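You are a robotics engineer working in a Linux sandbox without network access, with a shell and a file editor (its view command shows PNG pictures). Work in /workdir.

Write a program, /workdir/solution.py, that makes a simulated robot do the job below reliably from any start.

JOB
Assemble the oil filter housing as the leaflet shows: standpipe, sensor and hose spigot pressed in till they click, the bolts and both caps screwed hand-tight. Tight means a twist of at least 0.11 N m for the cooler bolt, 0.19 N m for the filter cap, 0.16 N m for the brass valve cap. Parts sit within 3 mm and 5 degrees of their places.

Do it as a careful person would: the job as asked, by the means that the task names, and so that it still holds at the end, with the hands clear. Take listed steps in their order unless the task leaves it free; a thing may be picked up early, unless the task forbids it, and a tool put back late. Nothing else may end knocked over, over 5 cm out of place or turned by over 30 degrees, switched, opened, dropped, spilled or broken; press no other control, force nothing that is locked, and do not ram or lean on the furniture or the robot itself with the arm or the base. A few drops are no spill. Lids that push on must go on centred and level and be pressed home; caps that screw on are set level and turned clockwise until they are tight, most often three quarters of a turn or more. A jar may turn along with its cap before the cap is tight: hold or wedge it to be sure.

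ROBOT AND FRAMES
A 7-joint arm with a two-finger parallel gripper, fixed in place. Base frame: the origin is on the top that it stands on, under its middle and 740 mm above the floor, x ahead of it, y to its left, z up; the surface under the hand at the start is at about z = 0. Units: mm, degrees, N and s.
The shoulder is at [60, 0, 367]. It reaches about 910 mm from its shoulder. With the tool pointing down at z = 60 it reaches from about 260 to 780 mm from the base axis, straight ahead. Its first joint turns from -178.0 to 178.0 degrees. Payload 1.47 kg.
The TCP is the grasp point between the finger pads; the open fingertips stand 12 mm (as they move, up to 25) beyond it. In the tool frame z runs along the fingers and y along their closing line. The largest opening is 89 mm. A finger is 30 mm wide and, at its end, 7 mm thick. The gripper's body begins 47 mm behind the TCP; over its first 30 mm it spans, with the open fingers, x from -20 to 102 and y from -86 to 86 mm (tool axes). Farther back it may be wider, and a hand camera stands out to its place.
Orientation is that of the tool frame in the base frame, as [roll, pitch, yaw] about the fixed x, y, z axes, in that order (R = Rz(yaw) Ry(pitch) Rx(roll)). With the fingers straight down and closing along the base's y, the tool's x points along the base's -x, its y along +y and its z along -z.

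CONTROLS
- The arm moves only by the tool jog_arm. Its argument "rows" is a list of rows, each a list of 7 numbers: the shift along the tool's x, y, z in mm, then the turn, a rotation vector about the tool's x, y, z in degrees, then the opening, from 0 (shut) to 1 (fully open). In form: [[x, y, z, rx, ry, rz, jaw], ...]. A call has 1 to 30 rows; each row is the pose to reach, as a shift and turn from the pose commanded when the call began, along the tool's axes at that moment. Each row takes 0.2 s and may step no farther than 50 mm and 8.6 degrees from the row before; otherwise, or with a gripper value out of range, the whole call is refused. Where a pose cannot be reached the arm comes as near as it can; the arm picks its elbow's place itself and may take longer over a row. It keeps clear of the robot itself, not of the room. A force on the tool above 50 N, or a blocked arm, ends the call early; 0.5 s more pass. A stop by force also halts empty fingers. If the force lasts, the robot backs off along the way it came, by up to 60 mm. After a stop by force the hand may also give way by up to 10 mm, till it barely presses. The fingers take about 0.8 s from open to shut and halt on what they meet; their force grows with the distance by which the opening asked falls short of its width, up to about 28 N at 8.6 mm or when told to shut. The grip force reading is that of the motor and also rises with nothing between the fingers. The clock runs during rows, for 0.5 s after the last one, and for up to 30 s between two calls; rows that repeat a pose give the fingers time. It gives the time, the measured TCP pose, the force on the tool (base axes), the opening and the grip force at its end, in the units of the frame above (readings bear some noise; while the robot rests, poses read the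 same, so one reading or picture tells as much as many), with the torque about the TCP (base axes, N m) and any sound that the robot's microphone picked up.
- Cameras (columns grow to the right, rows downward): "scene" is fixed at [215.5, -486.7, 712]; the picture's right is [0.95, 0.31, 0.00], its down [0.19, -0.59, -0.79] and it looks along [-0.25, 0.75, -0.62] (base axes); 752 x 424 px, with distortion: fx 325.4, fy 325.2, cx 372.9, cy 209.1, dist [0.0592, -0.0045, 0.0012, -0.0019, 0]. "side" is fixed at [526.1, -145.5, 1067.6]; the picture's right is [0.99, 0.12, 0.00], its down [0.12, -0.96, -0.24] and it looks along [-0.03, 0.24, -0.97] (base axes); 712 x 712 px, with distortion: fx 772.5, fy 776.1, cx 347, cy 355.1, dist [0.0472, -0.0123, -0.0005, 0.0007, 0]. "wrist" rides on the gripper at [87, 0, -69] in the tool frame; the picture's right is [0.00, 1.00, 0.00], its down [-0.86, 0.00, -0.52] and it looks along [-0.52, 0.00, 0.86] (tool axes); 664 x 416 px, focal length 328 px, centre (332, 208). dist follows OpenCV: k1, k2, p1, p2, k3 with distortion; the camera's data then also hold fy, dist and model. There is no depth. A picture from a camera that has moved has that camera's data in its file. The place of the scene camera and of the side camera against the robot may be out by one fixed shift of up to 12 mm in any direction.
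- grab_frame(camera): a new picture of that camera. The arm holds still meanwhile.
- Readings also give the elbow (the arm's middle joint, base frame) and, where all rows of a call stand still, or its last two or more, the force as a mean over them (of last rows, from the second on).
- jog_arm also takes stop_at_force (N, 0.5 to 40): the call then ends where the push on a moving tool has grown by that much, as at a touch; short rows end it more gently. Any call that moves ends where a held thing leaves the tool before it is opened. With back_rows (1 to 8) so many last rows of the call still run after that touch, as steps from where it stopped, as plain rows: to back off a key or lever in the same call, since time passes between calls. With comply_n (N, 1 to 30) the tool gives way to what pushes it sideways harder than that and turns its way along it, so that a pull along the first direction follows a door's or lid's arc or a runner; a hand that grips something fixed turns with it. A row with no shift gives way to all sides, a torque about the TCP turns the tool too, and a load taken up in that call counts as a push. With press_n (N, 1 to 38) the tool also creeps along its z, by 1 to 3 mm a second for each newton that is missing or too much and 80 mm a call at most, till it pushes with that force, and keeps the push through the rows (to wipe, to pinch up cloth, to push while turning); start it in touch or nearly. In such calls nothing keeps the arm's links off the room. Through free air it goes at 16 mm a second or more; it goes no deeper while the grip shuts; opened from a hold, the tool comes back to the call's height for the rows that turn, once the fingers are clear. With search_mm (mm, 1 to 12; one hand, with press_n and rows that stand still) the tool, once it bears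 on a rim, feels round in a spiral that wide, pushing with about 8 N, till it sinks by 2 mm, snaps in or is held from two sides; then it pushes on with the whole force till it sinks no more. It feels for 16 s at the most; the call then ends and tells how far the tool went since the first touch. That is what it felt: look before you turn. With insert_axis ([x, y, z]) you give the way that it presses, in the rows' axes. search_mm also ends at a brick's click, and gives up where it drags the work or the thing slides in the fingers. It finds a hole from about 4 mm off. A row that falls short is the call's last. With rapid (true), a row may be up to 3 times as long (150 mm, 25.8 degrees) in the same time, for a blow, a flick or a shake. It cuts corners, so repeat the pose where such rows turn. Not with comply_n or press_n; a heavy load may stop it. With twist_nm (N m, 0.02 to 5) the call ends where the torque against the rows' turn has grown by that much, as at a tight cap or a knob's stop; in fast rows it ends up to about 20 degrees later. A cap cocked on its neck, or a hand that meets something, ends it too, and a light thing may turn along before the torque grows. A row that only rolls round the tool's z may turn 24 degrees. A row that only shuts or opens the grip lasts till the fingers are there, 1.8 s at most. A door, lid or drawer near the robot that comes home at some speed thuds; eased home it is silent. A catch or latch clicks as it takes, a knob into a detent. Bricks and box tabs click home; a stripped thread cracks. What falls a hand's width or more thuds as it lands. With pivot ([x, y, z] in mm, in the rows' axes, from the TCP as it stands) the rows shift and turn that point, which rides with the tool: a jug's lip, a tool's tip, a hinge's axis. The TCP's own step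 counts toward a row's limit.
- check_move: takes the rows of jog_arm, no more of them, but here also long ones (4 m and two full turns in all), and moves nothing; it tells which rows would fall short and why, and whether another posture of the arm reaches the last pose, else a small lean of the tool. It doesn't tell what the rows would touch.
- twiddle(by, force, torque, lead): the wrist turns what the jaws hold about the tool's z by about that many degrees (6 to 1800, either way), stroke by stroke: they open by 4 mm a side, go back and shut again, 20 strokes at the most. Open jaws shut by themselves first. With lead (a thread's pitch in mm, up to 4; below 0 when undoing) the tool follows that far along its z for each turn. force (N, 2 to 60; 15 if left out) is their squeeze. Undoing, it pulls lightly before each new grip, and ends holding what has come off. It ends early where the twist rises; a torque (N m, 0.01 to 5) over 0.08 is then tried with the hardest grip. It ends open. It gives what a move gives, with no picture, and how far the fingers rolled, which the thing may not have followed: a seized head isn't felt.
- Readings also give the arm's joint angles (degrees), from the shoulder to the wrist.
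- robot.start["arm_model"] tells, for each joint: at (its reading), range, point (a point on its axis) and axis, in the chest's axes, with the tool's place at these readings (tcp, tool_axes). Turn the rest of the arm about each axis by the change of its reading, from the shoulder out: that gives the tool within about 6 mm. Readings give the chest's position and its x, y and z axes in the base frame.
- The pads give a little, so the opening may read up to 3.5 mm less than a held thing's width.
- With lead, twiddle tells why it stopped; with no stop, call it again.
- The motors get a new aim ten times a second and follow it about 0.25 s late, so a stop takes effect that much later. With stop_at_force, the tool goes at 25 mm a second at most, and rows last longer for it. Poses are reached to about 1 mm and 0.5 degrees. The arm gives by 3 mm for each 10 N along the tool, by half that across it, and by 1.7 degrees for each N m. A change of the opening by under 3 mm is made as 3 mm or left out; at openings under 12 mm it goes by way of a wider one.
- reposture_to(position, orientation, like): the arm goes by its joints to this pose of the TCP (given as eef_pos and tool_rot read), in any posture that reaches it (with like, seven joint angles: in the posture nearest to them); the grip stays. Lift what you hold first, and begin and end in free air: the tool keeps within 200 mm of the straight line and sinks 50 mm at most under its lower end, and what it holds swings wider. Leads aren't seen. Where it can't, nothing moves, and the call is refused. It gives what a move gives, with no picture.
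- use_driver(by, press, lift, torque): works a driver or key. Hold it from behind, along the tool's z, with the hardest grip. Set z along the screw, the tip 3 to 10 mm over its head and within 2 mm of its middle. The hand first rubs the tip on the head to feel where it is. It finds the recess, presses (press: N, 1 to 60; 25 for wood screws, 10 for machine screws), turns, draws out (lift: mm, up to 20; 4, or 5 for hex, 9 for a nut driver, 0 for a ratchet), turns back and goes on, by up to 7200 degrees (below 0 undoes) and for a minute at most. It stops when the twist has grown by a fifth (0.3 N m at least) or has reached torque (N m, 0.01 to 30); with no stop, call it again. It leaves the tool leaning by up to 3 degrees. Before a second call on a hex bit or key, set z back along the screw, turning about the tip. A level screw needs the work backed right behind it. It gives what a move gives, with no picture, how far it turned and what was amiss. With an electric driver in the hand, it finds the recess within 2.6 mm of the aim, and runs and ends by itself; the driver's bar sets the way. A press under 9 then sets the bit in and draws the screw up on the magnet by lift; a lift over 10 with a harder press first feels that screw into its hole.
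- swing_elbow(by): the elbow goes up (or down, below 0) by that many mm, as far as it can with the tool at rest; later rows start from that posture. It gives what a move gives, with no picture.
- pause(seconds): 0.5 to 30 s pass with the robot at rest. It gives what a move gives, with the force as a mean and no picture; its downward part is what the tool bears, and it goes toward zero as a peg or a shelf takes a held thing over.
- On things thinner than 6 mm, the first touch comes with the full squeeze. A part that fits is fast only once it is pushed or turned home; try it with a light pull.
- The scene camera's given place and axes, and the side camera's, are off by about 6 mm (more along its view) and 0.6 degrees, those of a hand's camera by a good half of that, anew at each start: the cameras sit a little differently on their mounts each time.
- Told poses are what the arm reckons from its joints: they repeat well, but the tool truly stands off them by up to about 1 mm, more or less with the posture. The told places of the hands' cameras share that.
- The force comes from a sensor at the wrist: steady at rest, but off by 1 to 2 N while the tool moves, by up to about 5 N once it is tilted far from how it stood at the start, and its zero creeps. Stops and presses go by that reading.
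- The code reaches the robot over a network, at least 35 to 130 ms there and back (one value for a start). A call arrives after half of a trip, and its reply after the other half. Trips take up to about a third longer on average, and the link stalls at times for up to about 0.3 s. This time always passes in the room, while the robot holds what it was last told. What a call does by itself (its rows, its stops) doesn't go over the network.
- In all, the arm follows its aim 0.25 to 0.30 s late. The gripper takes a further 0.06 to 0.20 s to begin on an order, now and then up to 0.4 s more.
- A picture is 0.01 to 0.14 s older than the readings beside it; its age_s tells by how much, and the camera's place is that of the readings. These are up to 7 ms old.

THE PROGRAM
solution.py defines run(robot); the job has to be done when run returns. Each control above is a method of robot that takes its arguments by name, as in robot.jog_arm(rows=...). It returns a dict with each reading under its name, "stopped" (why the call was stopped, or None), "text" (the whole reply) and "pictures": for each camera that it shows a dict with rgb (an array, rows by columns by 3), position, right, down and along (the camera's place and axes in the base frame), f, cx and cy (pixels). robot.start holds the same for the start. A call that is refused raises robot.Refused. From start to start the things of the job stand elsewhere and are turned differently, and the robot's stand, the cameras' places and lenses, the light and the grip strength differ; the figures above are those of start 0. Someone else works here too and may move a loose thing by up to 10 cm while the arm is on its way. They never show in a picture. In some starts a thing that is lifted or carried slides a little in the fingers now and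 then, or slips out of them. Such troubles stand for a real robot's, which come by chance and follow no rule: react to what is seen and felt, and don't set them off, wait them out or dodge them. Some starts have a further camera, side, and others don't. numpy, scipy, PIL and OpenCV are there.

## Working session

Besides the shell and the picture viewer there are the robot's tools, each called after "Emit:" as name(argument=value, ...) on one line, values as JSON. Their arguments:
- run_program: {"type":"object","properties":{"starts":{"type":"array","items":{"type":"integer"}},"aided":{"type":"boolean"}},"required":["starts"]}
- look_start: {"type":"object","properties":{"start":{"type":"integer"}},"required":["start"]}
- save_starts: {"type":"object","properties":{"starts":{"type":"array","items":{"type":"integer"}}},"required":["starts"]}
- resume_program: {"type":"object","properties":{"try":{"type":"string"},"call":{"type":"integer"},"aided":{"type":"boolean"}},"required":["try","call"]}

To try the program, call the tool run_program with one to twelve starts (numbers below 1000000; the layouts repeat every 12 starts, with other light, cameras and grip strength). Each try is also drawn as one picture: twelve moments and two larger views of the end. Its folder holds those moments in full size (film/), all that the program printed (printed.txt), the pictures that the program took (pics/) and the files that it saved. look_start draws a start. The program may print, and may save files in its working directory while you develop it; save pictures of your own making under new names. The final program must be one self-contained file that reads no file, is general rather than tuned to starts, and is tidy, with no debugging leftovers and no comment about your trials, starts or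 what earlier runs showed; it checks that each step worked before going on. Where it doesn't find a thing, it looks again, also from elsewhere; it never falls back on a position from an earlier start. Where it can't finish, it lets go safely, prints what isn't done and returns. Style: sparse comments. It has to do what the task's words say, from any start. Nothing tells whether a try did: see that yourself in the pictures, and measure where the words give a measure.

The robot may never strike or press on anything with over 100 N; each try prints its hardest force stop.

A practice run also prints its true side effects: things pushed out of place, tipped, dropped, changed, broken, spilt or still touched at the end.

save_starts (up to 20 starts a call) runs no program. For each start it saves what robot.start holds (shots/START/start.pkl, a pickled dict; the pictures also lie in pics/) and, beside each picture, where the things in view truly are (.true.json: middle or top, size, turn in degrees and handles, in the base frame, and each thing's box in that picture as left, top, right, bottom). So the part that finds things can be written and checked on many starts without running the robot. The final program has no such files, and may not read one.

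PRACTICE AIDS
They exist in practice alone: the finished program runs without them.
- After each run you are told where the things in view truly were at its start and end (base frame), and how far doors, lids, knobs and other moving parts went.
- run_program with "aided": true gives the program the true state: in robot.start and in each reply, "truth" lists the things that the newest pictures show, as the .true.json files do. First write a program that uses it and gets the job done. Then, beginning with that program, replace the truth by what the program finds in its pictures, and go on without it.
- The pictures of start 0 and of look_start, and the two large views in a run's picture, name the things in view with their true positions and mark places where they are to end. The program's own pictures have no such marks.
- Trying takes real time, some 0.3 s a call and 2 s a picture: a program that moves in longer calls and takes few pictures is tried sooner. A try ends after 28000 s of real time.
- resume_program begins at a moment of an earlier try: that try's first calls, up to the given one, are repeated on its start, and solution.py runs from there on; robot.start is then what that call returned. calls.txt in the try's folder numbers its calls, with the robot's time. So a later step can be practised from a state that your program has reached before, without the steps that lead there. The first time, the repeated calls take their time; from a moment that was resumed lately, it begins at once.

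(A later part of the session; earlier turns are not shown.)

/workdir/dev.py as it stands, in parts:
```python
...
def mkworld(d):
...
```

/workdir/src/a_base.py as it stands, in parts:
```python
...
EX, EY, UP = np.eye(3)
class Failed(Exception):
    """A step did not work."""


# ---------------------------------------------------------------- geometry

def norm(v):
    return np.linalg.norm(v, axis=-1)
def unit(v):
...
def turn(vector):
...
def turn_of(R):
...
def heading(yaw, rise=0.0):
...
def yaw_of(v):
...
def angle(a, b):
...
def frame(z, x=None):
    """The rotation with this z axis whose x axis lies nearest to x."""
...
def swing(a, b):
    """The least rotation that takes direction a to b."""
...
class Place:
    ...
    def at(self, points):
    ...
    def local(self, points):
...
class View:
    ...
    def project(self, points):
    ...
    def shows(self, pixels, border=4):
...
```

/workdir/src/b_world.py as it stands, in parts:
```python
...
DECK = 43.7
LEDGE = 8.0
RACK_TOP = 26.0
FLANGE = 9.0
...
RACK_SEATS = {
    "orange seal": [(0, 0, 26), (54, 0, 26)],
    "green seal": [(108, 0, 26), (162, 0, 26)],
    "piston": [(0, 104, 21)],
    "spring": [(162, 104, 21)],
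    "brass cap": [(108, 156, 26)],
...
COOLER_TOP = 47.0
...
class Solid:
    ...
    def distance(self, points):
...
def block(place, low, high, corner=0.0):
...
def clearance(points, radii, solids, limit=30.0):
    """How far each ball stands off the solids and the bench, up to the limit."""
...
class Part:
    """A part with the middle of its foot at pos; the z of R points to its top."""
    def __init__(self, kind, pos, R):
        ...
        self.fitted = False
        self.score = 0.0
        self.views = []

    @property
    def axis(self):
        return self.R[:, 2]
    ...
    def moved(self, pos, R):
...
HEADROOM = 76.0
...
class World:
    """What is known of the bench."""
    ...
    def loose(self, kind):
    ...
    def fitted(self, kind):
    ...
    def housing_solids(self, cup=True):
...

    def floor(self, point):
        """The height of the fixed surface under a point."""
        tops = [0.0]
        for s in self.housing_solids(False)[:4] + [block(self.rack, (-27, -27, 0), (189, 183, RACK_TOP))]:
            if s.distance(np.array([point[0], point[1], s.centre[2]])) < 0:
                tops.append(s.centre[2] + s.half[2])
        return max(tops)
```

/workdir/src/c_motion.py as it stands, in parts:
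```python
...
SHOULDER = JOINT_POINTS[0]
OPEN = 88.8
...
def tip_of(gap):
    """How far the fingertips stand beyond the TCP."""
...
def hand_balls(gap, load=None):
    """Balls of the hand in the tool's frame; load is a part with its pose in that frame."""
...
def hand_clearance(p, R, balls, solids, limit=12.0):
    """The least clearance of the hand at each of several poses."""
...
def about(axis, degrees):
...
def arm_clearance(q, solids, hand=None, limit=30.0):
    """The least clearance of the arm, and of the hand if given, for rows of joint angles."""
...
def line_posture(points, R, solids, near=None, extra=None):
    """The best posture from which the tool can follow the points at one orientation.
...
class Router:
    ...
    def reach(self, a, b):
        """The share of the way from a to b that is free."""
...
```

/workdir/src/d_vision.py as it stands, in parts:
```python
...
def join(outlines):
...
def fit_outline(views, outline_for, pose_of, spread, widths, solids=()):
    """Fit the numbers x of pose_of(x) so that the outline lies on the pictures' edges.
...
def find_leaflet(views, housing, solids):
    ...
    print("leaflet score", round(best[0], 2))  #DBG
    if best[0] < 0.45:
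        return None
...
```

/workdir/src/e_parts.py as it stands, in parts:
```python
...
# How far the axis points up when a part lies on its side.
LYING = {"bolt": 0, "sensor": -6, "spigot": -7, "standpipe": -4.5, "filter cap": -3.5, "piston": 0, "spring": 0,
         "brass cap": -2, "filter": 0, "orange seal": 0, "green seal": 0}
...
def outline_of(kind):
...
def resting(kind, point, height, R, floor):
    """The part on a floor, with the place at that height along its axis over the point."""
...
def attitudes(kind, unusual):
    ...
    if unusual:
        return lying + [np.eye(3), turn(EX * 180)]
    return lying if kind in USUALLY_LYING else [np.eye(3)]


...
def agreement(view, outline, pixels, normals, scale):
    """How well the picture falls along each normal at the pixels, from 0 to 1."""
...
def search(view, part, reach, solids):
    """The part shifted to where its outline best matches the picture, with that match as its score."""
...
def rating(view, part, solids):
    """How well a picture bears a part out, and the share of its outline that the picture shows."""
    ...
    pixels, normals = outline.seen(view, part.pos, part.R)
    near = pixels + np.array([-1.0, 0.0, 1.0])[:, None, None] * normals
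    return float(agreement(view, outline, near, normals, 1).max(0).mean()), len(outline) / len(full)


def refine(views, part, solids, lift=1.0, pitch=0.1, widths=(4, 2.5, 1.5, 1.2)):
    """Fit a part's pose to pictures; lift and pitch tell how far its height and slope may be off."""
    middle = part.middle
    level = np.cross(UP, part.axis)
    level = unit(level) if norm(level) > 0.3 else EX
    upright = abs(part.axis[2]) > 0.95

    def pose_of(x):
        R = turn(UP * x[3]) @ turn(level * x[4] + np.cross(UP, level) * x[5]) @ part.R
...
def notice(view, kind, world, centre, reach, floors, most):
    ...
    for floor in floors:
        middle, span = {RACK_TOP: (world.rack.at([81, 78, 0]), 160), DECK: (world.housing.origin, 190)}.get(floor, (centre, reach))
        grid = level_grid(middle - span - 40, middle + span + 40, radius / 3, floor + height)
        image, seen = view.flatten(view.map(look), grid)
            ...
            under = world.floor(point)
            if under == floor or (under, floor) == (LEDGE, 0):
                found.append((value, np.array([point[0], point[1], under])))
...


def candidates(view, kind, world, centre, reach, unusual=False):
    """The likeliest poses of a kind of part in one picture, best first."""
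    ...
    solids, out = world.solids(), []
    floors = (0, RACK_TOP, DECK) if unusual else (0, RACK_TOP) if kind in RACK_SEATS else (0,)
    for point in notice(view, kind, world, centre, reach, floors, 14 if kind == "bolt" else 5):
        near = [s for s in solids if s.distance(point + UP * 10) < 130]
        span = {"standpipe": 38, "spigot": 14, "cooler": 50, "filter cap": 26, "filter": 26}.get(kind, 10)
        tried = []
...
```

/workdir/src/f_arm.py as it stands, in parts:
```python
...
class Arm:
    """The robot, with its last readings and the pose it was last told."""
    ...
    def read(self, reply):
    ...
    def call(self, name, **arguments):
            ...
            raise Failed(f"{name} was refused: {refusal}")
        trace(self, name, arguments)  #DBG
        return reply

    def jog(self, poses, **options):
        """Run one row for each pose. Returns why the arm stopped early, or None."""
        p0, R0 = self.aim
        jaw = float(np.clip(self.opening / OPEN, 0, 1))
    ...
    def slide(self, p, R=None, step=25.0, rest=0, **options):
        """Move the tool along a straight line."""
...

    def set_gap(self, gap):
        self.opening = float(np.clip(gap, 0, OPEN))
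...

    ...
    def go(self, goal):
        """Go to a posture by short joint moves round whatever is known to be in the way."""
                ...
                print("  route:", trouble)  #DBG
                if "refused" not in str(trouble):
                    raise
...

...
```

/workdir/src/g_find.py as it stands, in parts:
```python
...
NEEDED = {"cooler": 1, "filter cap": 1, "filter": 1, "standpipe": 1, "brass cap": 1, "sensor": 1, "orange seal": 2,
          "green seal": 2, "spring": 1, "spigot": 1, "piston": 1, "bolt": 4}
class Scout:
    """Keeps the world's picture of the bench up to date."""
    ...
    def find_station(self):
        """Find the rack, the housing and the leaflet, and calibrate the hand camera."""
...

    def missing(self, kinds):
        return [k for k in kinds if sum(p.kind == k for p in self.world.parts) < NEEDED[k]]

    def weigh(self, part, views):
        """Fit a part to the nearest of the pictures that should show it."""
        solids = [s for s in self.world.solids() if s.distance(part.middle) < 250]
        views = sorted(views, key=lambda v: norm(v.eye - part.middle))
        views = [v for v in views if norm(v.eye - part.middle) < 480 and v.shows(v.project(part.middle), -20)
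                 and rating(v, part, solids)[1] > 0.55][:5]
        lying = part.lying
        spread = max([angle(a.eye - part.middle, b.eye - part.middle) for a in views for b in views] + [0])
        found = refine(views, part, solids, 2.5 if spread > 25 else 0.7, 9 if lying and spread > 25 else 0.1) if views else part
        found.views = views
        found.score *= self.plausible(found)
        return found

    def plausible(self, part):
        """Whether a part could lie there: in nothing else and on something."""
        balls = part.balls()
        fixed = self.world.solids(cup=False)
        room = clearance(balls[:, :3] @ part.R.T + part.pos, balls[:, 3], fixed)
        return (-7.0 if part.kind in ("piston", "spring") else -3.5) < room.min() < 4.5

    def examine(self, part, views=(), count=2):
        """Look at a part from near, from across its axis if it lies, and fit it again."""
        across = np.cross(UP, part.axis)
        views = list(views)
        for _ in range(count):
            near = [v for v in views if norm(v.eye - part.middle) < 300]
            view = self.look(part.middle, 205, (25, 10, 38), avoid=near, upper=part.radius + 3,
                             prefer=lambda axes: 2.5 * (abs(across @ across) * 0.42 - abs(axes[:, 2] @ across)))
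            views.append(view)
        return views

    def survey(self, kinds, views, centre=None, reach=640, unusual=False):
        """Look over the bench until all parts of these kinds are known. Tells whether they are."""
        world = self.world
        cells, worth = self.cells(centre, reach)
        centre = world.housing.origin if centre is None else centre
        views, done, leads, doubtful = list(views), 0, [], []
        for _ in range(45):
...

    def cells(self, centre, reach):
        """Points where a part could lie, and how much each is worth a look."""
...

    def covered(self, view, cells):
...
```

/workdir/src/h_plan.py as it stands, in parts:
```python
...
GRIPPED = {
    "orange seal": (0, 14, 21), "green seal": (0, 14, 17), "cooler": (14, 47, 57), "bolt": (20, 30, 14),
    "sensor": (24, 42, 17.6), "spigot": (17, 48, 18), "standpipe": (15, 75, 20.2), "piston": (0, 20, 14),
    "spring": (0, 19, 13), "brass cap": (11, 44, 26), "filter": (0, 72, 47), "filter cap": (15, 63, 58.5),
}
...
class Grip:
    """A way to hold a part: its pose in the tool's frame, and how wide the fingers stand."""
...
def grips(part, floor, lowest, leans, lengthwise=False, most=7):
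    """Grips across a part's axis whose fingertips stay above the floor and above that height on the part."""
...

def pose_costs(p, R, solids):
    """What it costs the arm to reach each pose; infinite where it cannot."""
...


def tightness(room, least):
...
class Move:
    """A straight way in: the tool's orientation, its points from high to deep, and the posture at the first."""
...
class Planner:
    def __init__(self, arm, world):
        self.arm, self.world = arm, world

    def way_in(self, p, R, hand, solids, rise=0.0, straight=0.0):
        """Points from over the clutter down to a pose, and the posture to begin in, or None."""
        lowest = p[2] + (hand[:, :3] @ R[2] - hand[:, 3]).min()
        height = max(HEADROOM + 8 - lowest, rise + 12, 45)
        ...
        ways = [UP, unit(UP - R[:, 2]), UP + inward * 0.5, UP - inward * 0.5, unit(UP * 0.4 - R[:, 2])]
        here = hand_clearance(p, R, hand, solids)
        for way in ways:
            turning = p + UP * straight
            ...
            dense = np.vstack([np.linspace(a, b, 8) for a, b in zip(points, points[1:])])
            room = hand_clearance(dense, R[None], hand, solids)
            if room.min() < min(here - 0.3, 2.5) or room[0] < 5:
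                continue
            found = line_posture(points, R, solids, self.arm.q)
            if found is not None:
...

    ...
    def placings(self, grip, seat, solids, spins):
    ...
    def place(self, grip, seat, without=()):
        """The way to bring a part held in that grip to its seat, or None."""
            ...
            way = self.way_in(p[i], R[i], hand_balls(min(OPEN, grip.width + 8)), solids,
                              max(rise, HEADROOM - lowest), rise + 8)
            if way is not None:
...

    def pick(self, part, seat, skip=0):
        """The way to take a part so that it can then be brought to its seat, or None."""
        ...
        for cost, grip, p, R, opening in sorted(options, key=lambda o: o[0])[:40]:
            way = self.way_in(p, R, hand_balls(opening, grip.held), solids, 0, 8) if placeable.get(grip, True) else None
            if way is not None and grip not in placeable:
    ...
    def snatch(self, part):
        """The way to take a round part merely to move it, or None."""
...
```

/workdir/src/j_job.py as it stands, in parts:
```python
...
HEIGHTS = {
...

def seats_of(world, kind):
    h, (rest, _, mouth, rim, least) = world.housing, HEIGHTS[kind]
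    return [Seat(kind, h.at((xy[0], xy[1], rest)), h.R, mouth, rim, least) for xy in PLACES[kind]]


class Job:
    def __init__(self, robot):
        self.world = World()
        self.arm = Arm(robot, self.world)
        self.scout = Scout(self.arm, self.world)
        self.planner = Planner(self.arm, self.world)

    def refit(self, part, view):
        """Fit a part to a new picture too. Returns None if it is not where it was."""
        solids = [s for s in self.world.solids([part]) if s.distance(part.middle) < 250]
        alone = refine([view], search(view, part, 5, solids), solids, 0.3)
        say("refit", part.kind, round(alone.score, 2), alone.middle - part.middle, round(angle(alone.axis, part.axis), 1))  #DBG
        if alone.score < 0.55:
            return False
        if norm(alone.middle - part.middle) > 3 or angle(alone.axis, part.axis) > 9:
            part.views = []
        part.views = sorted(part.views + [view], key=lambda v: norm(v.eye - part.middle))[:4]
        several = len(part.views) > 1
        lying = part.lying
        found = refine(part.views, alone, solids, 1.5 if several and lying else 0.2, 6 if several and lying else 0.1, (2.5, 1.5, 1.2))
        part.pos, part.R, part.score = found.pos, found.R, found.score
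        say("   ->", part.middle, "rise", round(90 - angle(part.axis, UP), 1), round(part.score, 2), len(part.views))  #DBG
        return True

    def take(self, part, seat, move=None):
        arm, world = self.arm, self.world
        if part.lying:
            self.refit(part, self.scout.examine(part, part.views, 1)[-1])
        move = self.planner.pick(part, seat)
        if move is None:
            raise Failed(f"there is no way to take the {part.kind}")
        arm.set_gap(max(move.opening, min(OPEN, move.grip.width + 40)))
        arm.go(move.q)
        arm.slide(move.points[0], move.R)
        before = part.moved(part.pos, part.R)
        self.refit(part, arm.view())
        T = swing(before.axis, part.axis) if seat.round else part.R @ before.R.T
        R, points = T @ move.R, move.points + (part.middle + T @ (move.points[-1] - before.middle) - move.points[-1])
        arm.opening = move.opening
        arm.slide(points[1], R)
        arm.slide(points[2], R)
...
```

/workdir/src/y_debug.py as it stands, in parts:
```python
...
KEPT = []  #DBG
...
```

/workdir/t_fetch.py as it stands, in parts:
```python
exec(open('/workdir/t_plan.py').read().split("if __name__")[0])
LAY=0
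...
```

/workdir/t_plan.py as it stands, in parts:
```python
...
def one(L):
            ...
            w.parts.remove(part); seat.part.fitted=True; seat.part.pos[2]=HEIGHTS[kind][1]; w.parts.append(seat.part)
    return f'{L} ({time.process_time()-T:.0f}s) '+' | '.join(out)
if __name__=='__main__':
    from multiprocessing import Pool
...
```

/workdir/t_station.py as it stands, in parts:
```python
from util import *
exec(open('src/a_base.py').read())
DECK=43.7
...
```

View /tmp/s.png

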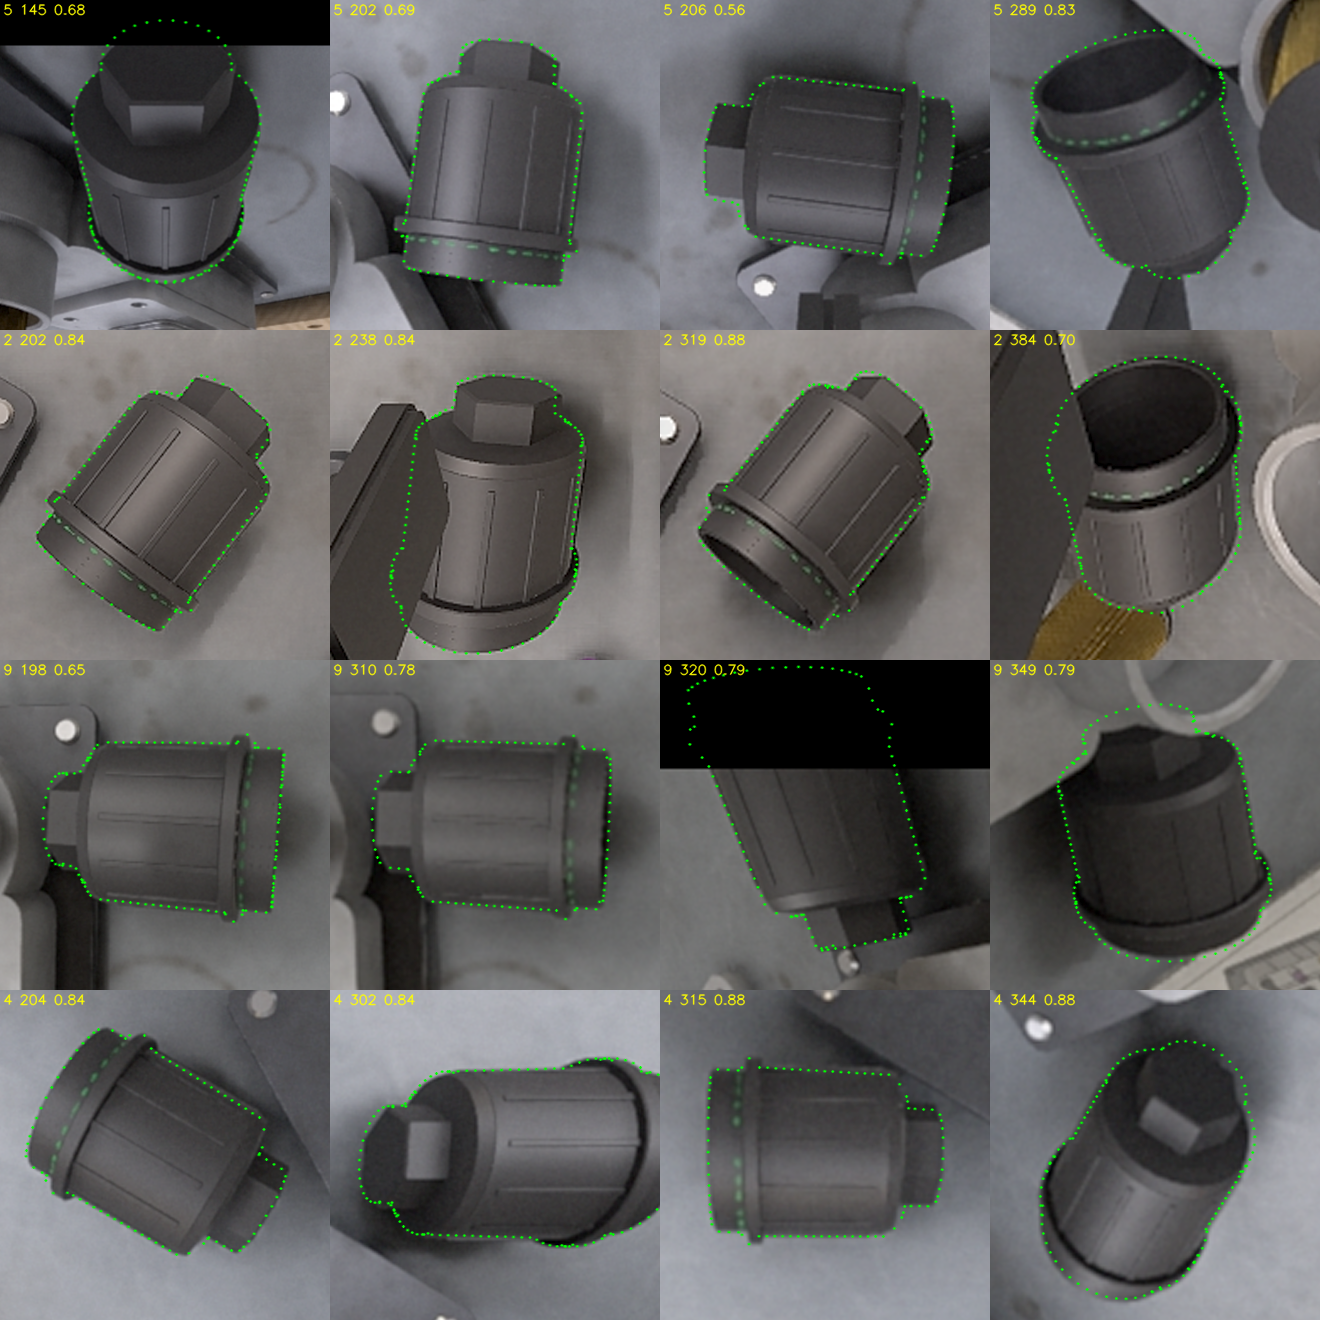

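```bash
cd /workdir && export OMP_NUM_THREADS=1 && cp -r src src_bak1 && python3 - <<'EOF'
def sub(f,a,b,n=1):
    s=open(f).read(); assert a in s,(f,a); open(f,'w').write(s.replace(a,b,n))
sub('src/a_base.py','''    """A step did not work."""
''','''    """A step did not work."""


class Dropped(Failed):
    """The held part has left the fingers."""
''')
# world
sub('src/b_world.py','''        self.score = 0.0
        self.views = []
''','''        self.score = 0.0
        self.views = []
        self.inspected = False
        self.misses = 0
''')
s=open('src/b_world.py').read(); a=s.index('    def floor(self, point):')
open('src/b_world.py','w').write(s[:a]+'''    def floor(self, point):
        """The height of the fixed surface under a point."""
        tops = [0.0]
        fixed = self.housing_solids(False)[:4] + [block(self.rack, (-27, -27, 0), (189, 183, RACK_TOP))]
        for s in fixed + [s for cooler in self.fitted("cooler") for s in cooler.solids()]:
            if s.distance(np.array([point[0], point[1], s.centre[2]])) < 0:
                tops.append(s.centre[2] + s.half[2])
        return max(tops)
''')
# parts
sub('src/e_parts.py','''LYING = {"bolt": 0, "sensor": -6, "spigot": -7, "standpipe": -4.5, "filter cap": -3.5,''','''LYING = {"bolt": 0, "sensor": -6.8, "spigot": -7, "standpipe": -4.3, "filter cap": -4,''')
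sub('src/e_parts.py','''    near = pixels + np.array([-1.0, 0.0, 1.0])[:, None, None] * normals
    return float(agreement(view, outline, near, normals, 1).max(0).mean()), len(outline) / len(full)
''','''    near = pixels + np.array([-1.0, 0.0, 1.0])[:, None, None] * normals
    agrees = agreement(view, outline, near, normals, 1).max(0)
    score = agrees.mean()
    if part.kind == "bolt":
        # A dark strip matches a bolt's sides too, but not all round, and as well when shifted.
        along = view.project(part.middle + part.axis) - view.project(part.middle)
        shifted = np.mean([agreement(view, outline, near + along * s, normals, 1).max(0).mean() for s in (-14, -9, 9, 14)])
        x, y = unit(along)
        sides = np.maximum(0, normals @ np.array([(x, -x, y, -y), (y, -y, -x, x)])) ** 2
        score = np.prod((agrees @ sides + score / 2) / (sides.sum(0) + 0.5)) ** 0.25 - 0.35 * (shifted - 0.47)
    return float(score), len(outline) / len(full)
''')
sub('src/e_parts.py','''        middle, span = {RACK_TOP: (world.rack.at([81, 78, 0]), 160), DECK: (world.housing.origin, 190)}.get(floor, (centre, reach))
''','''        middle, span = (centre, reach) if floor == 0 else (world.rack.at([81, 78, 0]) if floor == RACK_TOP else world.housing.origin, 170)
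''')
sub('src/e_parts.py','''            if under == floor or (under, floor) == (LEDGE, 0):''','''            if abs(under - floor) < 2 or (under, floor) == (LEDGE, 0):''')
sub('src/e_parts.py','''    floors = (0, RACK_TOP, DECK) if unusual else (0, RACK_TOP) if kind in RACK_SEATS else (0,)
''','''    floors = (0, RACK_TOP, DECK) if unusual else (0, RACK_TOP) if kind in RACK_SEATS else (0,)
    if unusual and world.fitted("cooler"):
        floors += (DECK + FLANGE, DECK + COOLER_TOP)
''')
sub('src/e_parts.py','''        return lying + [np.eye(3), turn(EX * 180)]
''','''        return lying + [np.eye(3)] + [turn(EX * 180)] * (kind not in REVERSIBLE)
''')
sub('src/e_parts.py','''FAINT =''','''REVERSIBLE = ("orange seal", "green seal", "spring", "filter")
FAINT =''')
# scout
s=open('src/g_find.py').read(); a=s.index('    def missing(self, kinds):'); b=s.index('    def cells(self, centre, reach):')
s=s[:a]+'''    def missing(self, kinds):
        return [k for k in kinds if sum(p.kind == k for p in self.world.parts) < NEEDED[k]]

    def around(self, part):
        return [s for s in self.world.solids([part]) if s.distance(part.middle) < 250]

    def weigh(self, part, views, solids=None):
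        """Fit a part to the nearest of the pictures that should show it."""
        solids = self.around(part) if solids is None else solids
        views = sorted(views, key=lambda v: norm(v.eye - part.middle))
        views = [v for v in views if norm(v.eye - part.middle) < 480 and v.shows(v.project(part.middle), -20)
                 and rating(v, part, solids)[1] > 0.5][:5]
        if not views:
            return part.moved(part.pos, part.R)
        apart = max(angle(a.eye - part.middle, b.eye - part.middle) for a in views for b in views) > 20
        found = refine(views, part, solids, 2.5 if apart else 0.7, 9 if part.lying and apart else 0.1)
        rested = self.rested(found)
        if rested is not None:
            found = refine(views, rested, solids, 0.05, 0.1, (2, 1.5, 1.2))
        found.views = views
        return found

    def rested(self, part):
        """A lying part put down exactly on the level floor that it nearly rests on, or None."""
        floors = {self.world.floor(part.pos + part.axis * s) for s in np.linspace(0, part.length, 4)}
        rise = 90 - angle(part.axis, UP)
        if not part.lying or len(floors) > 1 or (part.kind != "bolt" and abs(rise - LYING[part.kind]) > 5):
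            return None
        R = frame(heading(yaw_of(part.axis), rise if part.kind == "bolt" else LYING[part.kind]), UP)
        rested = resting(part.kind, part.middle, part.length / 2, R, floors.pop())
        return rested if abs(rested.middle[2] - part.middle[2]) < 2.5 else None

    def plausible(self, part):
        """Whether a part could lie there: in nothing else, on something, and not ruled out before."""
        balls = part.balls()
        room = clearance(balls[:, :3] @ part.R.T + part.pos, balls[:, 3], self.world.solids([part], cup=False))
        return ((-7.0 if part.kind in ("piston", "spring") else -3.5) < room.min() < 4.5
                and all(g.kind != part.kind or norm(g.middle - part.middle) > 10 for g in self.ghosts))

    def examine(self, part, count=2):
        """Take pictures of a part from near, from across its axis if it lies."""
        across, views = np.cross(UP, part.axis), []
        for _ in range(count):
            try:
                views.append(self.look(part.middle, 205 + part.radius, (25, 10, 38), avoid=views, upper=part.radius + 3,
                                       prefer=lambda axes: 2.5 * (across @ across * 0.42 - abs(axes[:, 2] @ across))))
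            except Dropped:
                raise
            except Failed:
                break
        return views

    def match(self, part, views):
        """The best fit to these pictures near a part's pose."""
        solids, guesses = self.around(part), [part]
        for view in views:
            guesses.append(search(view, part, 6, solids))
        if part.kind == "bolt" and part.lying:
            for rise, flip in ((15, 0), (-15, 0), (0, 180)):
                R = frame(heading(yaw_of(part.axis) + flip, rise), UP)
                guesses.append(search(views[0], part.moved(part.middle - R[:, 2] * part.length / 2, R), 6, solids))
        return max((self.weigh(guess, views, solids) for guess in guesses), key=lambda p: p.score)

    def inspect(self, part):
        """Look at a known part again. Tells whether it is still there, and brings its pose up to date."""
        views = self.examine(part, 1 + part.lying)
        if not views:
            return True
        found = self.match(part, views)
        if found.score < 0.75:
            views += self.examine(part, 2)[1:]
            found = self.match(part, views)
        say("inspected", part.kind, round(found.score, 2), found.middle - part.middle, "rise", round(90 - angle(found.axis, UP)), off_truth(self.arm, found))  #DBG
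        self.recent = views
        if found.score < min(0.62, part.score - 0.1 if part.score else 1):
            return False
        part.pos, part.R, part.score, part.views = found.pos, found.R, found.score, found.views
        return True

    def confirm(self, part, view):
        """Check a part in a picture taken just before the grip, and refine its pose."""
        solids = self.around(part)
        if rating(view, part, solids)[1] < 0.45:
            say("confirm: not in view")  #DBG
            return True
        guesses = [part, search(view, part, 5, solids)]
        found = max((refine([view], guess, solids, 0.05) for guess in guesses), key=lambda p: p.score)
        say("confirm", part.kind, round(found.score, 2), found.middle - part.middle, round(angle(found.axis, part.axis), 1))  #DBG
        if found.score < 0.5 or (part.lying and norm(found.middle - part.middle) > 3):
            return False
        if part.lying or part.kind == "cooler":
            found = refine([view] + part.views[:2], part if part.lying else found, solids, 0.05, 0.1, (2.5, 1.5, 1.2))
        part.pos, part.R = found.pos, found.R
        return True

    def lose(self, part, where=None):
        """Forget where a part is, but for a place to begin looking."""
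        self.world.parts = [p for p in self.world.parts if p is not part]
        self.hints.append((part.kind, part.middle if where is None else where))

    def locate(self, kind):
        """The loose parts of a kind, at least one; whatever has been lost is looked for first."""
        for attempt in range(5):
            for part in self.world.loose(kind):
                if not part.inspected:
                    part.inspected = self.inspect(part)
                    if not part.inspected:
                        self.lose(part)
            while self.hints:
                lost, where = self.hints.pop()
                self.survey([lost], [], where * (1, 1, 0), 140, True)
            if not self.world.loose(kind):
                self.survey([kind], [], unusual=True)
            if self.world.loose(kind) and all(p.inspected for p in self.world.loose(kind)):
                return self.world.loose(kind)
            if attempt and not self.world.loose(kind):
                break
        raise Failed(f"no {kind} was found")

    def take_stock(self, views):
        """Find all parts: first those that stand in the rack, then the rest."""
        for kind, seats in RACK_SEATS.items():
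            for seat in seats:
                found = self.weigh(Part(kind, self.world.rack.at(seat), np.eye(3)), views)
                if found.score > 0.74 and norm(found.pos - self.world.rack.at(seat)) < 5:
                    self.accept(found)
        self.survey(list(NEEDED), views)

    def accept(self, part, inspected=False):
        say("found", part.kind, round(part.score, 2), len(part.views), part.middle, off_truth(self.arm, part))  #DBG
        part.inspected = inspected or (not part.lying and part.kind != "cooler")
        self.world.parts.append(part)

    def survey(self, kinds, views, centre=None, reach=640, unusual=False):
        """Look over the bench, or round a point, until all parts of these kinds are known."""
        world = self.world
        cells, worth = self.cells(centre, reach)
        patience = 10 if centre is None else 3
        centre = world.housing.origin if centre is None else centre
        views, done, leads, doubtful = list(views), 0, [], []
        for _ in range(45):
            for view in views[done:]:
                worth *= np.where(self.covered(view, cells), 0.12, 1.0)
                for kind in self.missing(kinds):
                    leads = self.sift(leads + candidates(view, kind, world, centre, reach, unusual), views, kind)
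            done = len(views)
            if not self.missing(kinds):
                return
            leads = [p for p in leads if p.kind in self.missing(kinds) and self.plausible(p)
                     and all(p.kind != d.kind or norm(p.middle - d.middle) > 10 for d in doubtful)]
            best = max(leads, key=lambda p: p.score, default=None)
            density = np.exp(-(norm(cells[:, None] - cells) / 110) ** 2) @ worth * np.sqrt(worth)
            if best is not None and patience and best.score > (0.7 if density.max() > 0.8 else 0.56):
                leads.remove(best)
                close = self.examine(best)
                views += close
                found = self.match(best, close) if close else best
                say("examined", found.kind, round(best.score, 2), round(found.score, 2), found.middle)  #DBG
                if found.score > 0.72 and self.plausible(found):
                    self.accept(found, True)
                else:
                    doubtful += [found, best.moved(best.pos, best.R)]
                    patience -= 1
            elif density.max() > 0.12:
                target = cells[density.argmax()]
                worth[norm(cells - target) < 40] *= 0.3
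                try:
                    views.append(self.look(target, min(330, 200 + reach / 2), upper=3))
                except Failed:
                    worth[norm(cells - target) < 70] = 0
            else:
                break
        for part in sorted(doubtful, key=lambda p: -p.score):
            if part.score > (0.58 if reach > 300 else 0.66) and self.missing([part.kind]) and self.plausible(part):
                self.accept(part, True)

    def sift(self, leads, views, kind):
        """Weigh the new leads of a kind against all pictures, and take the sure ones as found."""
        keep = [p for p in leads if p.kind != kind]
        for part in sorted((p for p in leads if p.kind == kind), key=lambda p: -p.score):
            if part.score < 0.5 or any(p.kind == kind and norm(p.middle - part.middle) < 4 and p.axis @ part.axis > 0.9 for p in keep):
                continue
            if not part.views:
                part = self.weigh(part, views)
            if part.score < 0.5 or not self.plausible(part):
                continue
            if part.score > (0.8 if len(part.views) > 1 else 0.88) and self.missing([kind]):
                self.accept(part)
            else:
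                keep.append(part)
        return keep

'''+s[b:]
s=s.replace('''        self.arm, self.world = arm, world

    def look(self, *arguments, **options):
        return self.arm.look(*arguments, **options)
''','''        self.arm, self.world = arm, world
        self.look = arm.look
        self.hints, self.ghosts = [], []
''')
s=s.replace('''            except Dropped:
                raise
''','').replace("        self.recent = views\n","")
open('src/g_find.py','w').write(s)
sub('src/d_vision.py','if best[0] < 0.45:','if best[0] < 0.38:')
# arm
sub('src/f_arm.py','''        trace(self, name, arguments)  #DBG
        return reply
''','''        trace(self, name, arguments)  #DBG
        if self.load is not None and ("left the tool" in (reply["stopped"] or "") or self.gap < self.opening + 0.4):
            self.aim = (self.p, self.R)
            raise Dropped(f"the {self.load.kind} slipped out of the fingers")
        return reply
''')
sub('src/f_arm.py','''    def set_gap(self, gap):''','''    def lower(self, p, step, force=5.0):
        """Move along a line until something is touched. Tells whether it was."""
        while norm(p - self.aim[0]) > step * 28:
            if self.slide(self.aim[0] + unit(p - self.aim[0]) * step * 25, step=step, stop_at_force=force):
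                return True
        return bool(self.slide(p, step=step, rest=1, stop_at_force=force))

    def back_out(self, move):
        """Leave the way that a move came in."""
        start = move.points[-1]
        offset = (self.aim[0] - start) * (1, 1, 0) if norm((self.aim[0] - start)[:2]) < 8 else 0
        for point, step in zip(move.points[-2::-1], (6, 15, 25)):
            if point[2] > self.aim[0][2] + 1:
                self.slide(point + offset, step=step)

    def set_gap(self, gap):''')
sub('src/f_arm.py','''                if "refused" not in str(trouble):''','''                if isinstance(trouble, Dropped) or "refused" not in str(trouble):''')
# planner
sub('src/h_plan.py','''    def way_in(self, p, R, hand, solids, rise=0.0, straight=0.0):
        """Points from over the clutter down to a pose, and the posture to begin in, or None."""''','''    def way_in(self, p, R, hand, solids, rise=0.0, straight=8.0, held=None):
        """Points from over the clutter down to a pose, and the posture to begin in, or None.

        The last stretch is straight down; held is a part that is left at the end of it.
        """''')
sub('src/h_plan.py','''        here = hand_clearance(p, R, hand, solids)
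''','''        left = [] if held is None else held.moved(p + R @ held.pos, R @ held.R).solids()
        here = hand_clearance(p, R, hand, solids + left)
''')
sub('src/h_plan.py','''            room = hand_clearance(dense, R[None], hand, solids)
            if room.min() < min(here - 0.3, 2.5) or room[0] < 5:
                continue
''','''            room = hand_clearance(dense, R[None], hand, solids + left)
            if room.min() < min(here - 0.3, 2.5) or hand_clearance(dense[0], R, hand, solids) < 5:
                continue
            if held is not None and hand_clearance(dense[:16], R[None], hand_balls(OPEN, held)[-len(held.balls()):], solids).min() < 2:
                continue
''')
sub('src/h_plan.py','''max(rise, HEADROOM - lowest), rise + 8)''','''max(rise, HEADROOM - lowest), rise + 8, grip.held)''')
s=open('src/h_plan.py').read().replace(", solids, 0, 8)",", solids)")
s=s.replace('''    def pick(self, part, seat, skip=0):''','''    def access(self, kind, seat):
        """What it costs to bring a part that lies in the open to a seat; infinite if that cannot be done."""
        part = resting(kind, np.zeros(3), 0, frame(heading(0, LYING[kind]), UP), 0)
        free, solids = seat.rim + 1.2 - seat.part.pos[2], self.world.solids()
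        best = np.inf
        for grip in grips(part, 0, (free - seat.least, free), (76, 83, 90), most=2):
            p, R, cost = self.placings(grip, seat, solids, np.arange(0, 360, 15))
            some = np.isfinite(cost)
            if some.any():
                best = min(best, grip.cost + (cost[some] + pose_costs(p[some], R[some], solids)).min())
        return best

    def overhead(self, part, tips, gap, turning=False):
        """The way straight down over a part, till the fingertips are at that height."""
        p, solids = np.array([*part.pos[:2], tips + tip_of(gap)]), self.world.solids([part])
        R = about(UP, np.arange(0, 360, 15.0)) @ turn(EY * 180)
        room = hand_clearance(p, R, hand_balls(gap), solids)
        if turning:
            room = np.min([np.roll(room, k) for k in range(-7, 8)], 0)
        points = p + np.outer([max(60, part.pos[2] + part.length + 35 - tips), 30, 10, 0], UP)
        options = []
        for i in np.flatnonzero(room > 0.3):
            found = line_posture(points, R[i], solids, self.arm.q, lambda q: turning * (q[:, 6] / 45) ** 2)
            if found is not None:
                options.append(Move(None, R[i], points, found[0][0], gap, found[1] + 3 / room[i]))
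        if not options:
            raise Failed(f"the hand cannot get over the {part.kind}")
        return min(options, key=lambda m: m.cost)

    def pick(self, part, seat, skip=0):''')
s+='''
    def drag(self, part):
        """The way to press the shut fingertips on a part, and the shift that draws it into the open; or None."""
        solids, rng = self.world.solids([part]), self.arm.rng
        near = [s for s in solids if s.distance(part.middle) < 320]
        low, high, width = GRIPPED[part.kind]
        top = part.pos + part.axis * (low + high) / 2 + UP * width / 2 if part.lying else part.middle + UP * part.length / 2
        tilt = rng.uniform(-45, 45, 1200) * (np.arange(1200) % 2)
        R = about(UP, rng.uniform(0, 360, 1200)) @ turn(EY * 180) @ about(EY, tilt)
        x = np.where(tilt == 0, rng.uniform(-11, 11, 1200), -14.5 * np.sign(R[:, 2, 0]))
        p = top - (R @ np.column_stack([x, rng.uniform(-3, 3, 1200), 0 * x + tip_of(0)])[..., None])[..., 0]
        hand = hand_balls(0.0)
        cost = tightness(hand_clearance(p, R, hand, near), 0.7) + np.abs(tilt) / 30 + np.abs(x) / 25
        some = np.flatnonzero(np.isfinite(cost))
        cost[some] += pose_costs(p[some], R[some], solids)
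        some = np.argsort(cost)[:min(60, np.isfinite(cost).sum())]
        for shift in self.drags(part, near)[:8]:
            for i in some:
                line = np.linspace(p[i], p[i] + shift, 9)
                if hand_clearance(line, R[i][None], hand, near).min() > 0.7 and np.isfinite(pose_costs(line[-1:], R[i][None], solids)[0]):
                    way = self.way_in(p[i], R[i], hand, solids)
                    if way is not None:
                        return Move(None, R[i], *way, 0.0, cost[i]), shift
        return None

    def drags(self, part, solids):
        """Level shifts along which a part can slide, best first."""
        balls, options = part.balls(), []
        centres = balls[:, :3] @ part.R.T + part.pos + UP * 2
        walls = [s for s in solids if s.centre[2] + s.reach[2] > centres[:, 2].min()]
        here = clearance(centres, balls[:, 3], solids).min()
        for yaw, length in itertools.product(range(0, 360, 15), (30, 50, 75)):
            shift = heading(yaw_of(part.axis) + yaw) * length
            path = centres + np.linspace(0, 1, 12)[1:, None, None] * shift
            if clearance(path, balls[:, 3], solids).min() > min(here, 0) - 1:
                room = min([s.distance(path[-1]) - balls[:, 3] for s in walls], key=np.min, default=balls[:, 3] + 99).min()
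                far = max(0.0, norm((part.middle + shift - SHOULDER)[:2]) - 690)
                rolling = part.lying * abs(np.sin(np.radians(yaw)))
                options.append((25 / (min(room, 30) + 5) + far / 50 + 3 * rolling + length / 100, shift))
        return [shift for _, shift in sorted(options, key=lambda o: o[0])]
'''
open('src/h_plan.py','w').write(s)
EOF
cat >> src/y_debug.py <<'EOF'
NAMES={'cooler bolt':'bolt','white standpipe':'standpipe','oil pressure sensor':'sensor','filter cap':'filter cap','oil filter':'filter','new oil cooler':'cooler','large orange seal':'orange seal','small green seal':'green seal','valve piston':'piston','valve spring':'spring','brass valve cap':'brass cap','hose spigot':'spigot'}  #DBG
def off_truth(arm, part):  #DBG
    T = [t for t in arm.reply.get("truth") or [] if NAMES.get(t["name"]) == part.kind]  #DBG
    if not T: return ""  #DBG
    t = min(T, key=lambda t: norm(part.middle - t["centre"]))  #DBG
    return f"<truth {(t['centre'] - part.middle).round(1).tolist()} tilt {t.get('tilt')}>"  #DBG
EOF
python3 - <<'EOF'
s=open('/workdir/src/j_job.py').read(); b=s.index('class Job')
s=s[:b]+'''class Job:
    def __init__(self, robot):
        self.world = World()
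        self.arm = Arm(robot, self.world)
        self.scout = Scout(self.arm, self.world)
        self.planner = Planner(self.arm, self.world)
        self.taken = None

    def assemble(self):
        self.scout.take_stock(self.scout.find_station())
        for kind in ORDER:
            troubles = 0
            for _ in range(12 * NEEDED[kind] + 6):
                if not self.open_seats(kind) or troubles > 6 + 2 * NEEDED[kind]:
                    break
                try:
                    self.advance(kind)
                except Failed as trouble:
                    print(f"{kind}: {trouble}")
                    say("TROUBLE", kind, trouble)  #DBG
                    troubles += 1
                    self.recover(trouble)
            if self.open_seats(kind):
                raise Failed(f"the {kind} could not be fitted")

    def open_seats(self, kind):
        return [s for s in seats_of(self.world, kind) if all(norm((p.pos - s.part.pos)[:2]) > 8 for p in self.world.fitted(kind))]

    def advance(self, kind):
        """Take one part to its seat and fasten it, or else bring one to where that can be done."""
        planner = self.planner
        parts, seats = self.scout.locate(kind), self.open_seats(kind)
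        target = stage = seats[0]
        if kind == "bolt" and len(seats) > 1:
            # The tilted hand cannot reach every hole; a bolt then waits in another one to be taken from above.
            costs = [planner.access(kind, seat) for seat in seats]
            target = seats[np.argmax(costs)]
            stage = target if max(costs) < min(costs) + 3 else seats[np.argmin(costs)]
        plans = []
        for part in parts:
            seat = stage if part.lying else target
            move = planner.pick(part, seat) if part.misses < 2 else None
            if move is not None and move.cost < 7.5 + 20 * (not part.lying):
                plans.append((move.cost - 5 * (not part.lying) + 2 * part.misses, part, seat, move))
        if not plans:
            return self.fetch(parts, stage)
        cost, part, seat, move = min(plans, key=lambda p: p[0])
        say("PLAN", kind, round(cost, 1), "lean", round(angle(move.grip.held.axis, -UP)), "to", self.world.housing.local(seat.part.pos), "stage" * (seat is not target))  #DBG
        placed = self.insert(self.take(part, move), seat)
        if seat is target:
            self.fasten(placed)

    def fetch(self, parts, seat):
        """Move a part that cannot be taken well where it lies."""
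        planner = self.planner
        moves = [(planner.snatch(p) if p.kind != "cooler" and p.axis[2] > -0.7 and p.misses < 4 else None, p) for p in parts]
        move, part = min(moves, key=lambda m: (m[0].cost if m[0] else 20) + 2 * m[1].misses)
        plan = planner.drag(part) if move is None or move.cost > 6 else None
        if plan is not None and part.misses < 6:
            say("DRAG", part.kind, plan[1], round(plan[0].cost, 1))  #DBG
            return self.drag(part, *plan)
        if move is None:
            self.scout.ghosts.append(part)
            self.scout.lose(part)
            raise Failed("the part is out of the hand's reach")
        say("SNATCH", part.kind, round(move.cost, 1), "width", move.grip.width, move.opening, move.grip.held.middle)  #DBG
        self.take(part, move)
        self.put_down([seat])

    def approach(self, part, move):
        """Go over a part, see that it is still there, and shift the move to where it is now."""
        arm = self.arm
        wide = min(OPEN, max(move.opening + 30, 50))
        arm.set_gap(wide if arm_clearance(move.q[None], self.world.solids(), hand_balls(wide))[0] > 5 else move.opening)
        arm.go(move.q)
        arm.slide(move.points[0], move.R)
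        before = part.moved(part.pos, part.R)
        part.inspected = False
        if not self.scout.confirm(part, arm.view()) and not part.misses:
            part.misses += 0.5
            raise Failed("the part is not seen where it was")
        part.misses += 1
        T = part.R @ before.R.T if part.kind == "cooler" else swing(before.axis, part.axis)
        move.R, move.points = T @ move.R, move.points + (part.middle + T @ (move.points[-1] - before.middle) - move.points[-1])
        arm.opening = move.opening
        arm.slide(move.points[0], move.R, rest=3)

    def descend(self, move, step=3.0, force=5.0):
        """Follow a move down. Returns how far above its end the tool was stopped."""
        arm = self.arm
        if not arm.lower(move.points[2], 5.0, 7.0):
            arm.lower(move.points[3], step, force)
        return arm.p[2] - move.points[3][2]

    def take(self, part, move):
        """Grip a part and lift it."""
        arm, width = self.arm, move.grip.width
        self.approach(part, move)
        if self.descend(move) > 2.5:
            arm.back_out(move)
            raise Failed("the fingers met something on the way down")
        p, R = arm.p, arm.R
        arm.set_gap(width - 3 if part.kind in SOFT else 0)
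        say("shut", arm.gap, "of", width, arm.reply["finger_force"], arm.force, "at", p - move.points[3])  #DBG
        if not max(width - 4.5, arm.opening + 0.5) < arm.gap < width + 3:
            arm.set_gap(max(move.opening, arm.gap + 6))
            arm.back_out(move)
            raise Failed("the fingers did not close on the part")
        held = Part(part.kind, R.T @ (part.pos - p), R.T @ part.R)
        if abs(held.axis[1]) < 0.7:
            middle = held.middle * (1, 0, 1)
            held.R = swing(held.axis, held.axis * (1, 0, 1)) @ held.R
            held.pos = middle - held.axis * held.length / 2
        grip = Grip(held, arm.gap)
        self.world.parts.remove(part)
        arm.load, self.taken = held, (part, Move(grip, R, move.points, move.q))
        arm.back_out(move)
        say("lifted", arm.gap, arm.force)  #DBG
        return grip

    def let_go(self, move):
        arm = self.arm
        held, arm.load = arm.load, None
        part = held.moved(arm.p + arm.R @ held.pos, arm.R @ held.R)
        arm.aim = (arm.p, arm.aim[1])
        arm.set_gap(max(arm.gap, GRIPPED[held.kind][2] * (held.kind in SOFT)) + 8.5)
        arm.back_out(move)
        return part

    def put_down(self, seats):
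        """Lay the held part on a free spot, the way it lay when it was taken."""
        arm = self.arm
        move = self.planner.lay_down(*self.taken, seats)
        if move is None:
            raise Failed("there is no free spot on the bench")
        arm.go(move.q)
        arm.slide(move.points[0], move.R)
        short = self.descend(move, 2.0, 4.0)
        part = self.let_go(move)
        say("put down", round(short, 1), part.middle, move.cost)  #DBG
        self.world.parts.append(self.scout.rested(part) or part)

    def drag(self, part, move, shift):
        """Press the shut fingertips on a part and slide it."""
        arm = self.arm
        self.approach(part, move)
        move.points[3, 2] -= 4
        short = self.descend(move, 1.0, 3.0)
        if short < 10:
            arm.slide(arm.p - UP * 2.2, rest=2)
            say("pressing", round(short, 1), arm.force)  #DBG
            stop = arm.slide(arm.aim[0] + shift, step=3, stop_at_force=25)
            say("dragged", stop, arm.force)  #DBG
            move.points += (arm.p - move.points[3]) * (1, 1, 0)
        arm.back_out(move)
        self.scout.lose(part, (part.middle + arm.p) / 2)

    def insert(self, grip, seat):
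        """Bring the held part to its seat and let it go there."""
        arm, kind = self.arm, grip.held.kind
        move = self.planner.place(grip, seat)
        if move is None:
            raise Failed("there is no way to the seat with this grip")
        arm.go(move.q)
        arm.slide(move.points[0], move.R)
        if abs(arm.gap - grip.width) > 2.5:
            raise Failed("the part has shifted in the fingers")
        check_hold(self, seat)  #DBG
        short = self.descend(move, 1.5, 3.0 if kind in SOFT else 5.0)
        say("inserted", kind, "short", round(short, 1), "foot", self.world.housing.local(arm.p + arm.R @ grip.held.pos), arm.force)  #DBG
        if short > SLACK[kind] and kind not in SOFT and kind != "cooler":
            arm.jog([arm.aim] * 3, press_n=10, search_mm=5, insert_axis=(arm.aim[1].T @ -UP).tolist())
            short = arm.p[2] - move.points[3][2]
            say("searched", round(short, 1), self.world.housing.local(arm.p + arm.R @ grip.held.pos), arm.force, arm.reply["stopped"])  #DBG
        if short > SLACK[kind]:
            arm.back_out(move)
            raise Failed("the part did not go into its seat")
        self.let_go(move)
        part = seat.part.moved(seat.part.pos, seat.part.R)
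        self.world.parts.append(part)
        return part

    def fasten(self, part):
        """Press or screw a part home, and make sure that it is."""
        kind = part.kind
        if kind in THREADS:
            self.screw(part)
        elif kind in PRESSES:
            self.press(part)
        else:
            self.see_seated(part)
        part.pos[2], part.fitted = HEIGHTS[kind][1], True
        say("FITTED", kind, off_truth(self.arm, part), "t", self.arm.reply["t"])  #DBG

    def see_seated(self, part):
        seat = part.pos
        if not self.scout.inspect(part):
            self.scout.lose(part)
            raise Failed("the part is not in its seat")
        part.inspected = True
        if norm((part.pos - seat)[:2]) > 2 or abs(turn_of(part.R @ self.world.housing.R.T)[2]) > 2 * (part.kind == "cooler" or 99):
            raise Failed("the part sits askew")

    def come_over(self, part, tips, gap, turning=False):
        arm = self.arm
        move = self.planner.overhead(part, tips, gap, turning)
        arm.set_gap(gap)
        arm.go(move.q)
        arm.slide(move.points[0], move.R)
        return move

    def press(self, part):
        """Press a part home with the shut fingertips."""
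        arm, kind = self.arm, part.kind
        most, clicks, sinks = PRESSES[kind]
        home = HEIGHTS[kind][1] + part.length
        move = self.come_over(part, home - 3, 0.0)
        move.points[2, 2] = move.points[3, 2] + 14
        first = self.descend(move, 1.0, 3.0) - 3
        heard, log = False, []
        for _ in range(30 if -2 < first < 8 else 0):
            push = arm.force[2]
            if heard or push > most or arm.p[2] - tip_of(0) < home - sinks - 2.5:
                break
            arm.slide(arm.aim[0] + arm.force * (0.1, 0.1, 0) - UP * (2.0 if push < most / 2 else 1.0), rest=2)
            heard = "heard" in arm.reply["text"]
            log.append(f"{arm.p[2] - tip_of(0) - home:.1f}:{arm.force[2]:.0f}/{norm(arm.force[:2]):.0f}" + "!" * bool(arm.reply["stopped"]))  #DBG
        last = arm.p[2] - tip_of(0) - home
        say("press", kind, "first", round(first, 1), " ".join(log), "heard" * heard)  #DBG
        arm.back_out(move)
        if not (heard if clicks else -2 < first < 8 and -sinks - 2 < last < 1.5 - sinks / 2):
            raise Failed("the part did not go home")

    def screw(self, part):
        """Turn a part down till it is tight."""
        arm, kind = self.arm, part.kind
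        pitch, torque, width, height = THREADS[kind]
        rest, home = HEIGHTS[kind][:2]
        move = self.come_over(part, part.pos[2] + height, width + 12, True)
        tight = False
        if self.descend(move) < 2:
            arm.set_gap(0)
            say("screw grip", arm.gap, arm.force)  #DBG
            left = (rest - home) / pitch * 360 + 720 if abs(arm.gap - width) < width / 7 + 1.5 else 0
            for _ in range(8):
                if tight or left <= 0:
                    break
                reply = arm.call("twiddle", by=min(left, 1080), force=15, torque=torque, lead=pitch)
                tight = "twist" in (reply["stopped"] or "")
                left -= max(reply.get("fingers rolled", 1080), 90)
                say("twiddle", reply.get("fingers rolled"), reply["stopped"], arm.p, arm.force, reply["moment"])  #DBG
            arm.aim = (arm.p, arm.R)
            arm.set_gap(width + 12)
        arm.back_out(move)
        if tight:
            arm.set_gap(0)
            top = np.array([*part.pos[:2], home + part.length + tip_of(0)])
            arm.lower(top + UP * 12, 5.0)
            arm.lower(top - UP * 3, 1.0, 3.0)
            height = arm.p[2] - top[2]
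            say("top", round(height, 1))  #DBG
            arm.back_out(move)
        if not tight or abs(height) > 2:
            raise Failed("the part did not screw down")

    def recover(self, trouble):
        """Get the hand empty after a step has failed."""
        arm = self.arm
        for _ in range(2):
            if arm.load is not None and isinstance(trouble, Dropped):
                self.scout.lose(arm.load, arm.p)
                arm.load = None
                arm.set_gap(arm.gap + 20)
            if arm.load is not None:
                try:
                    self.put_down(self.open_seats(arm.load.kind))
                except Failed as more:
                    trouble = more
        if arm.load is not None:
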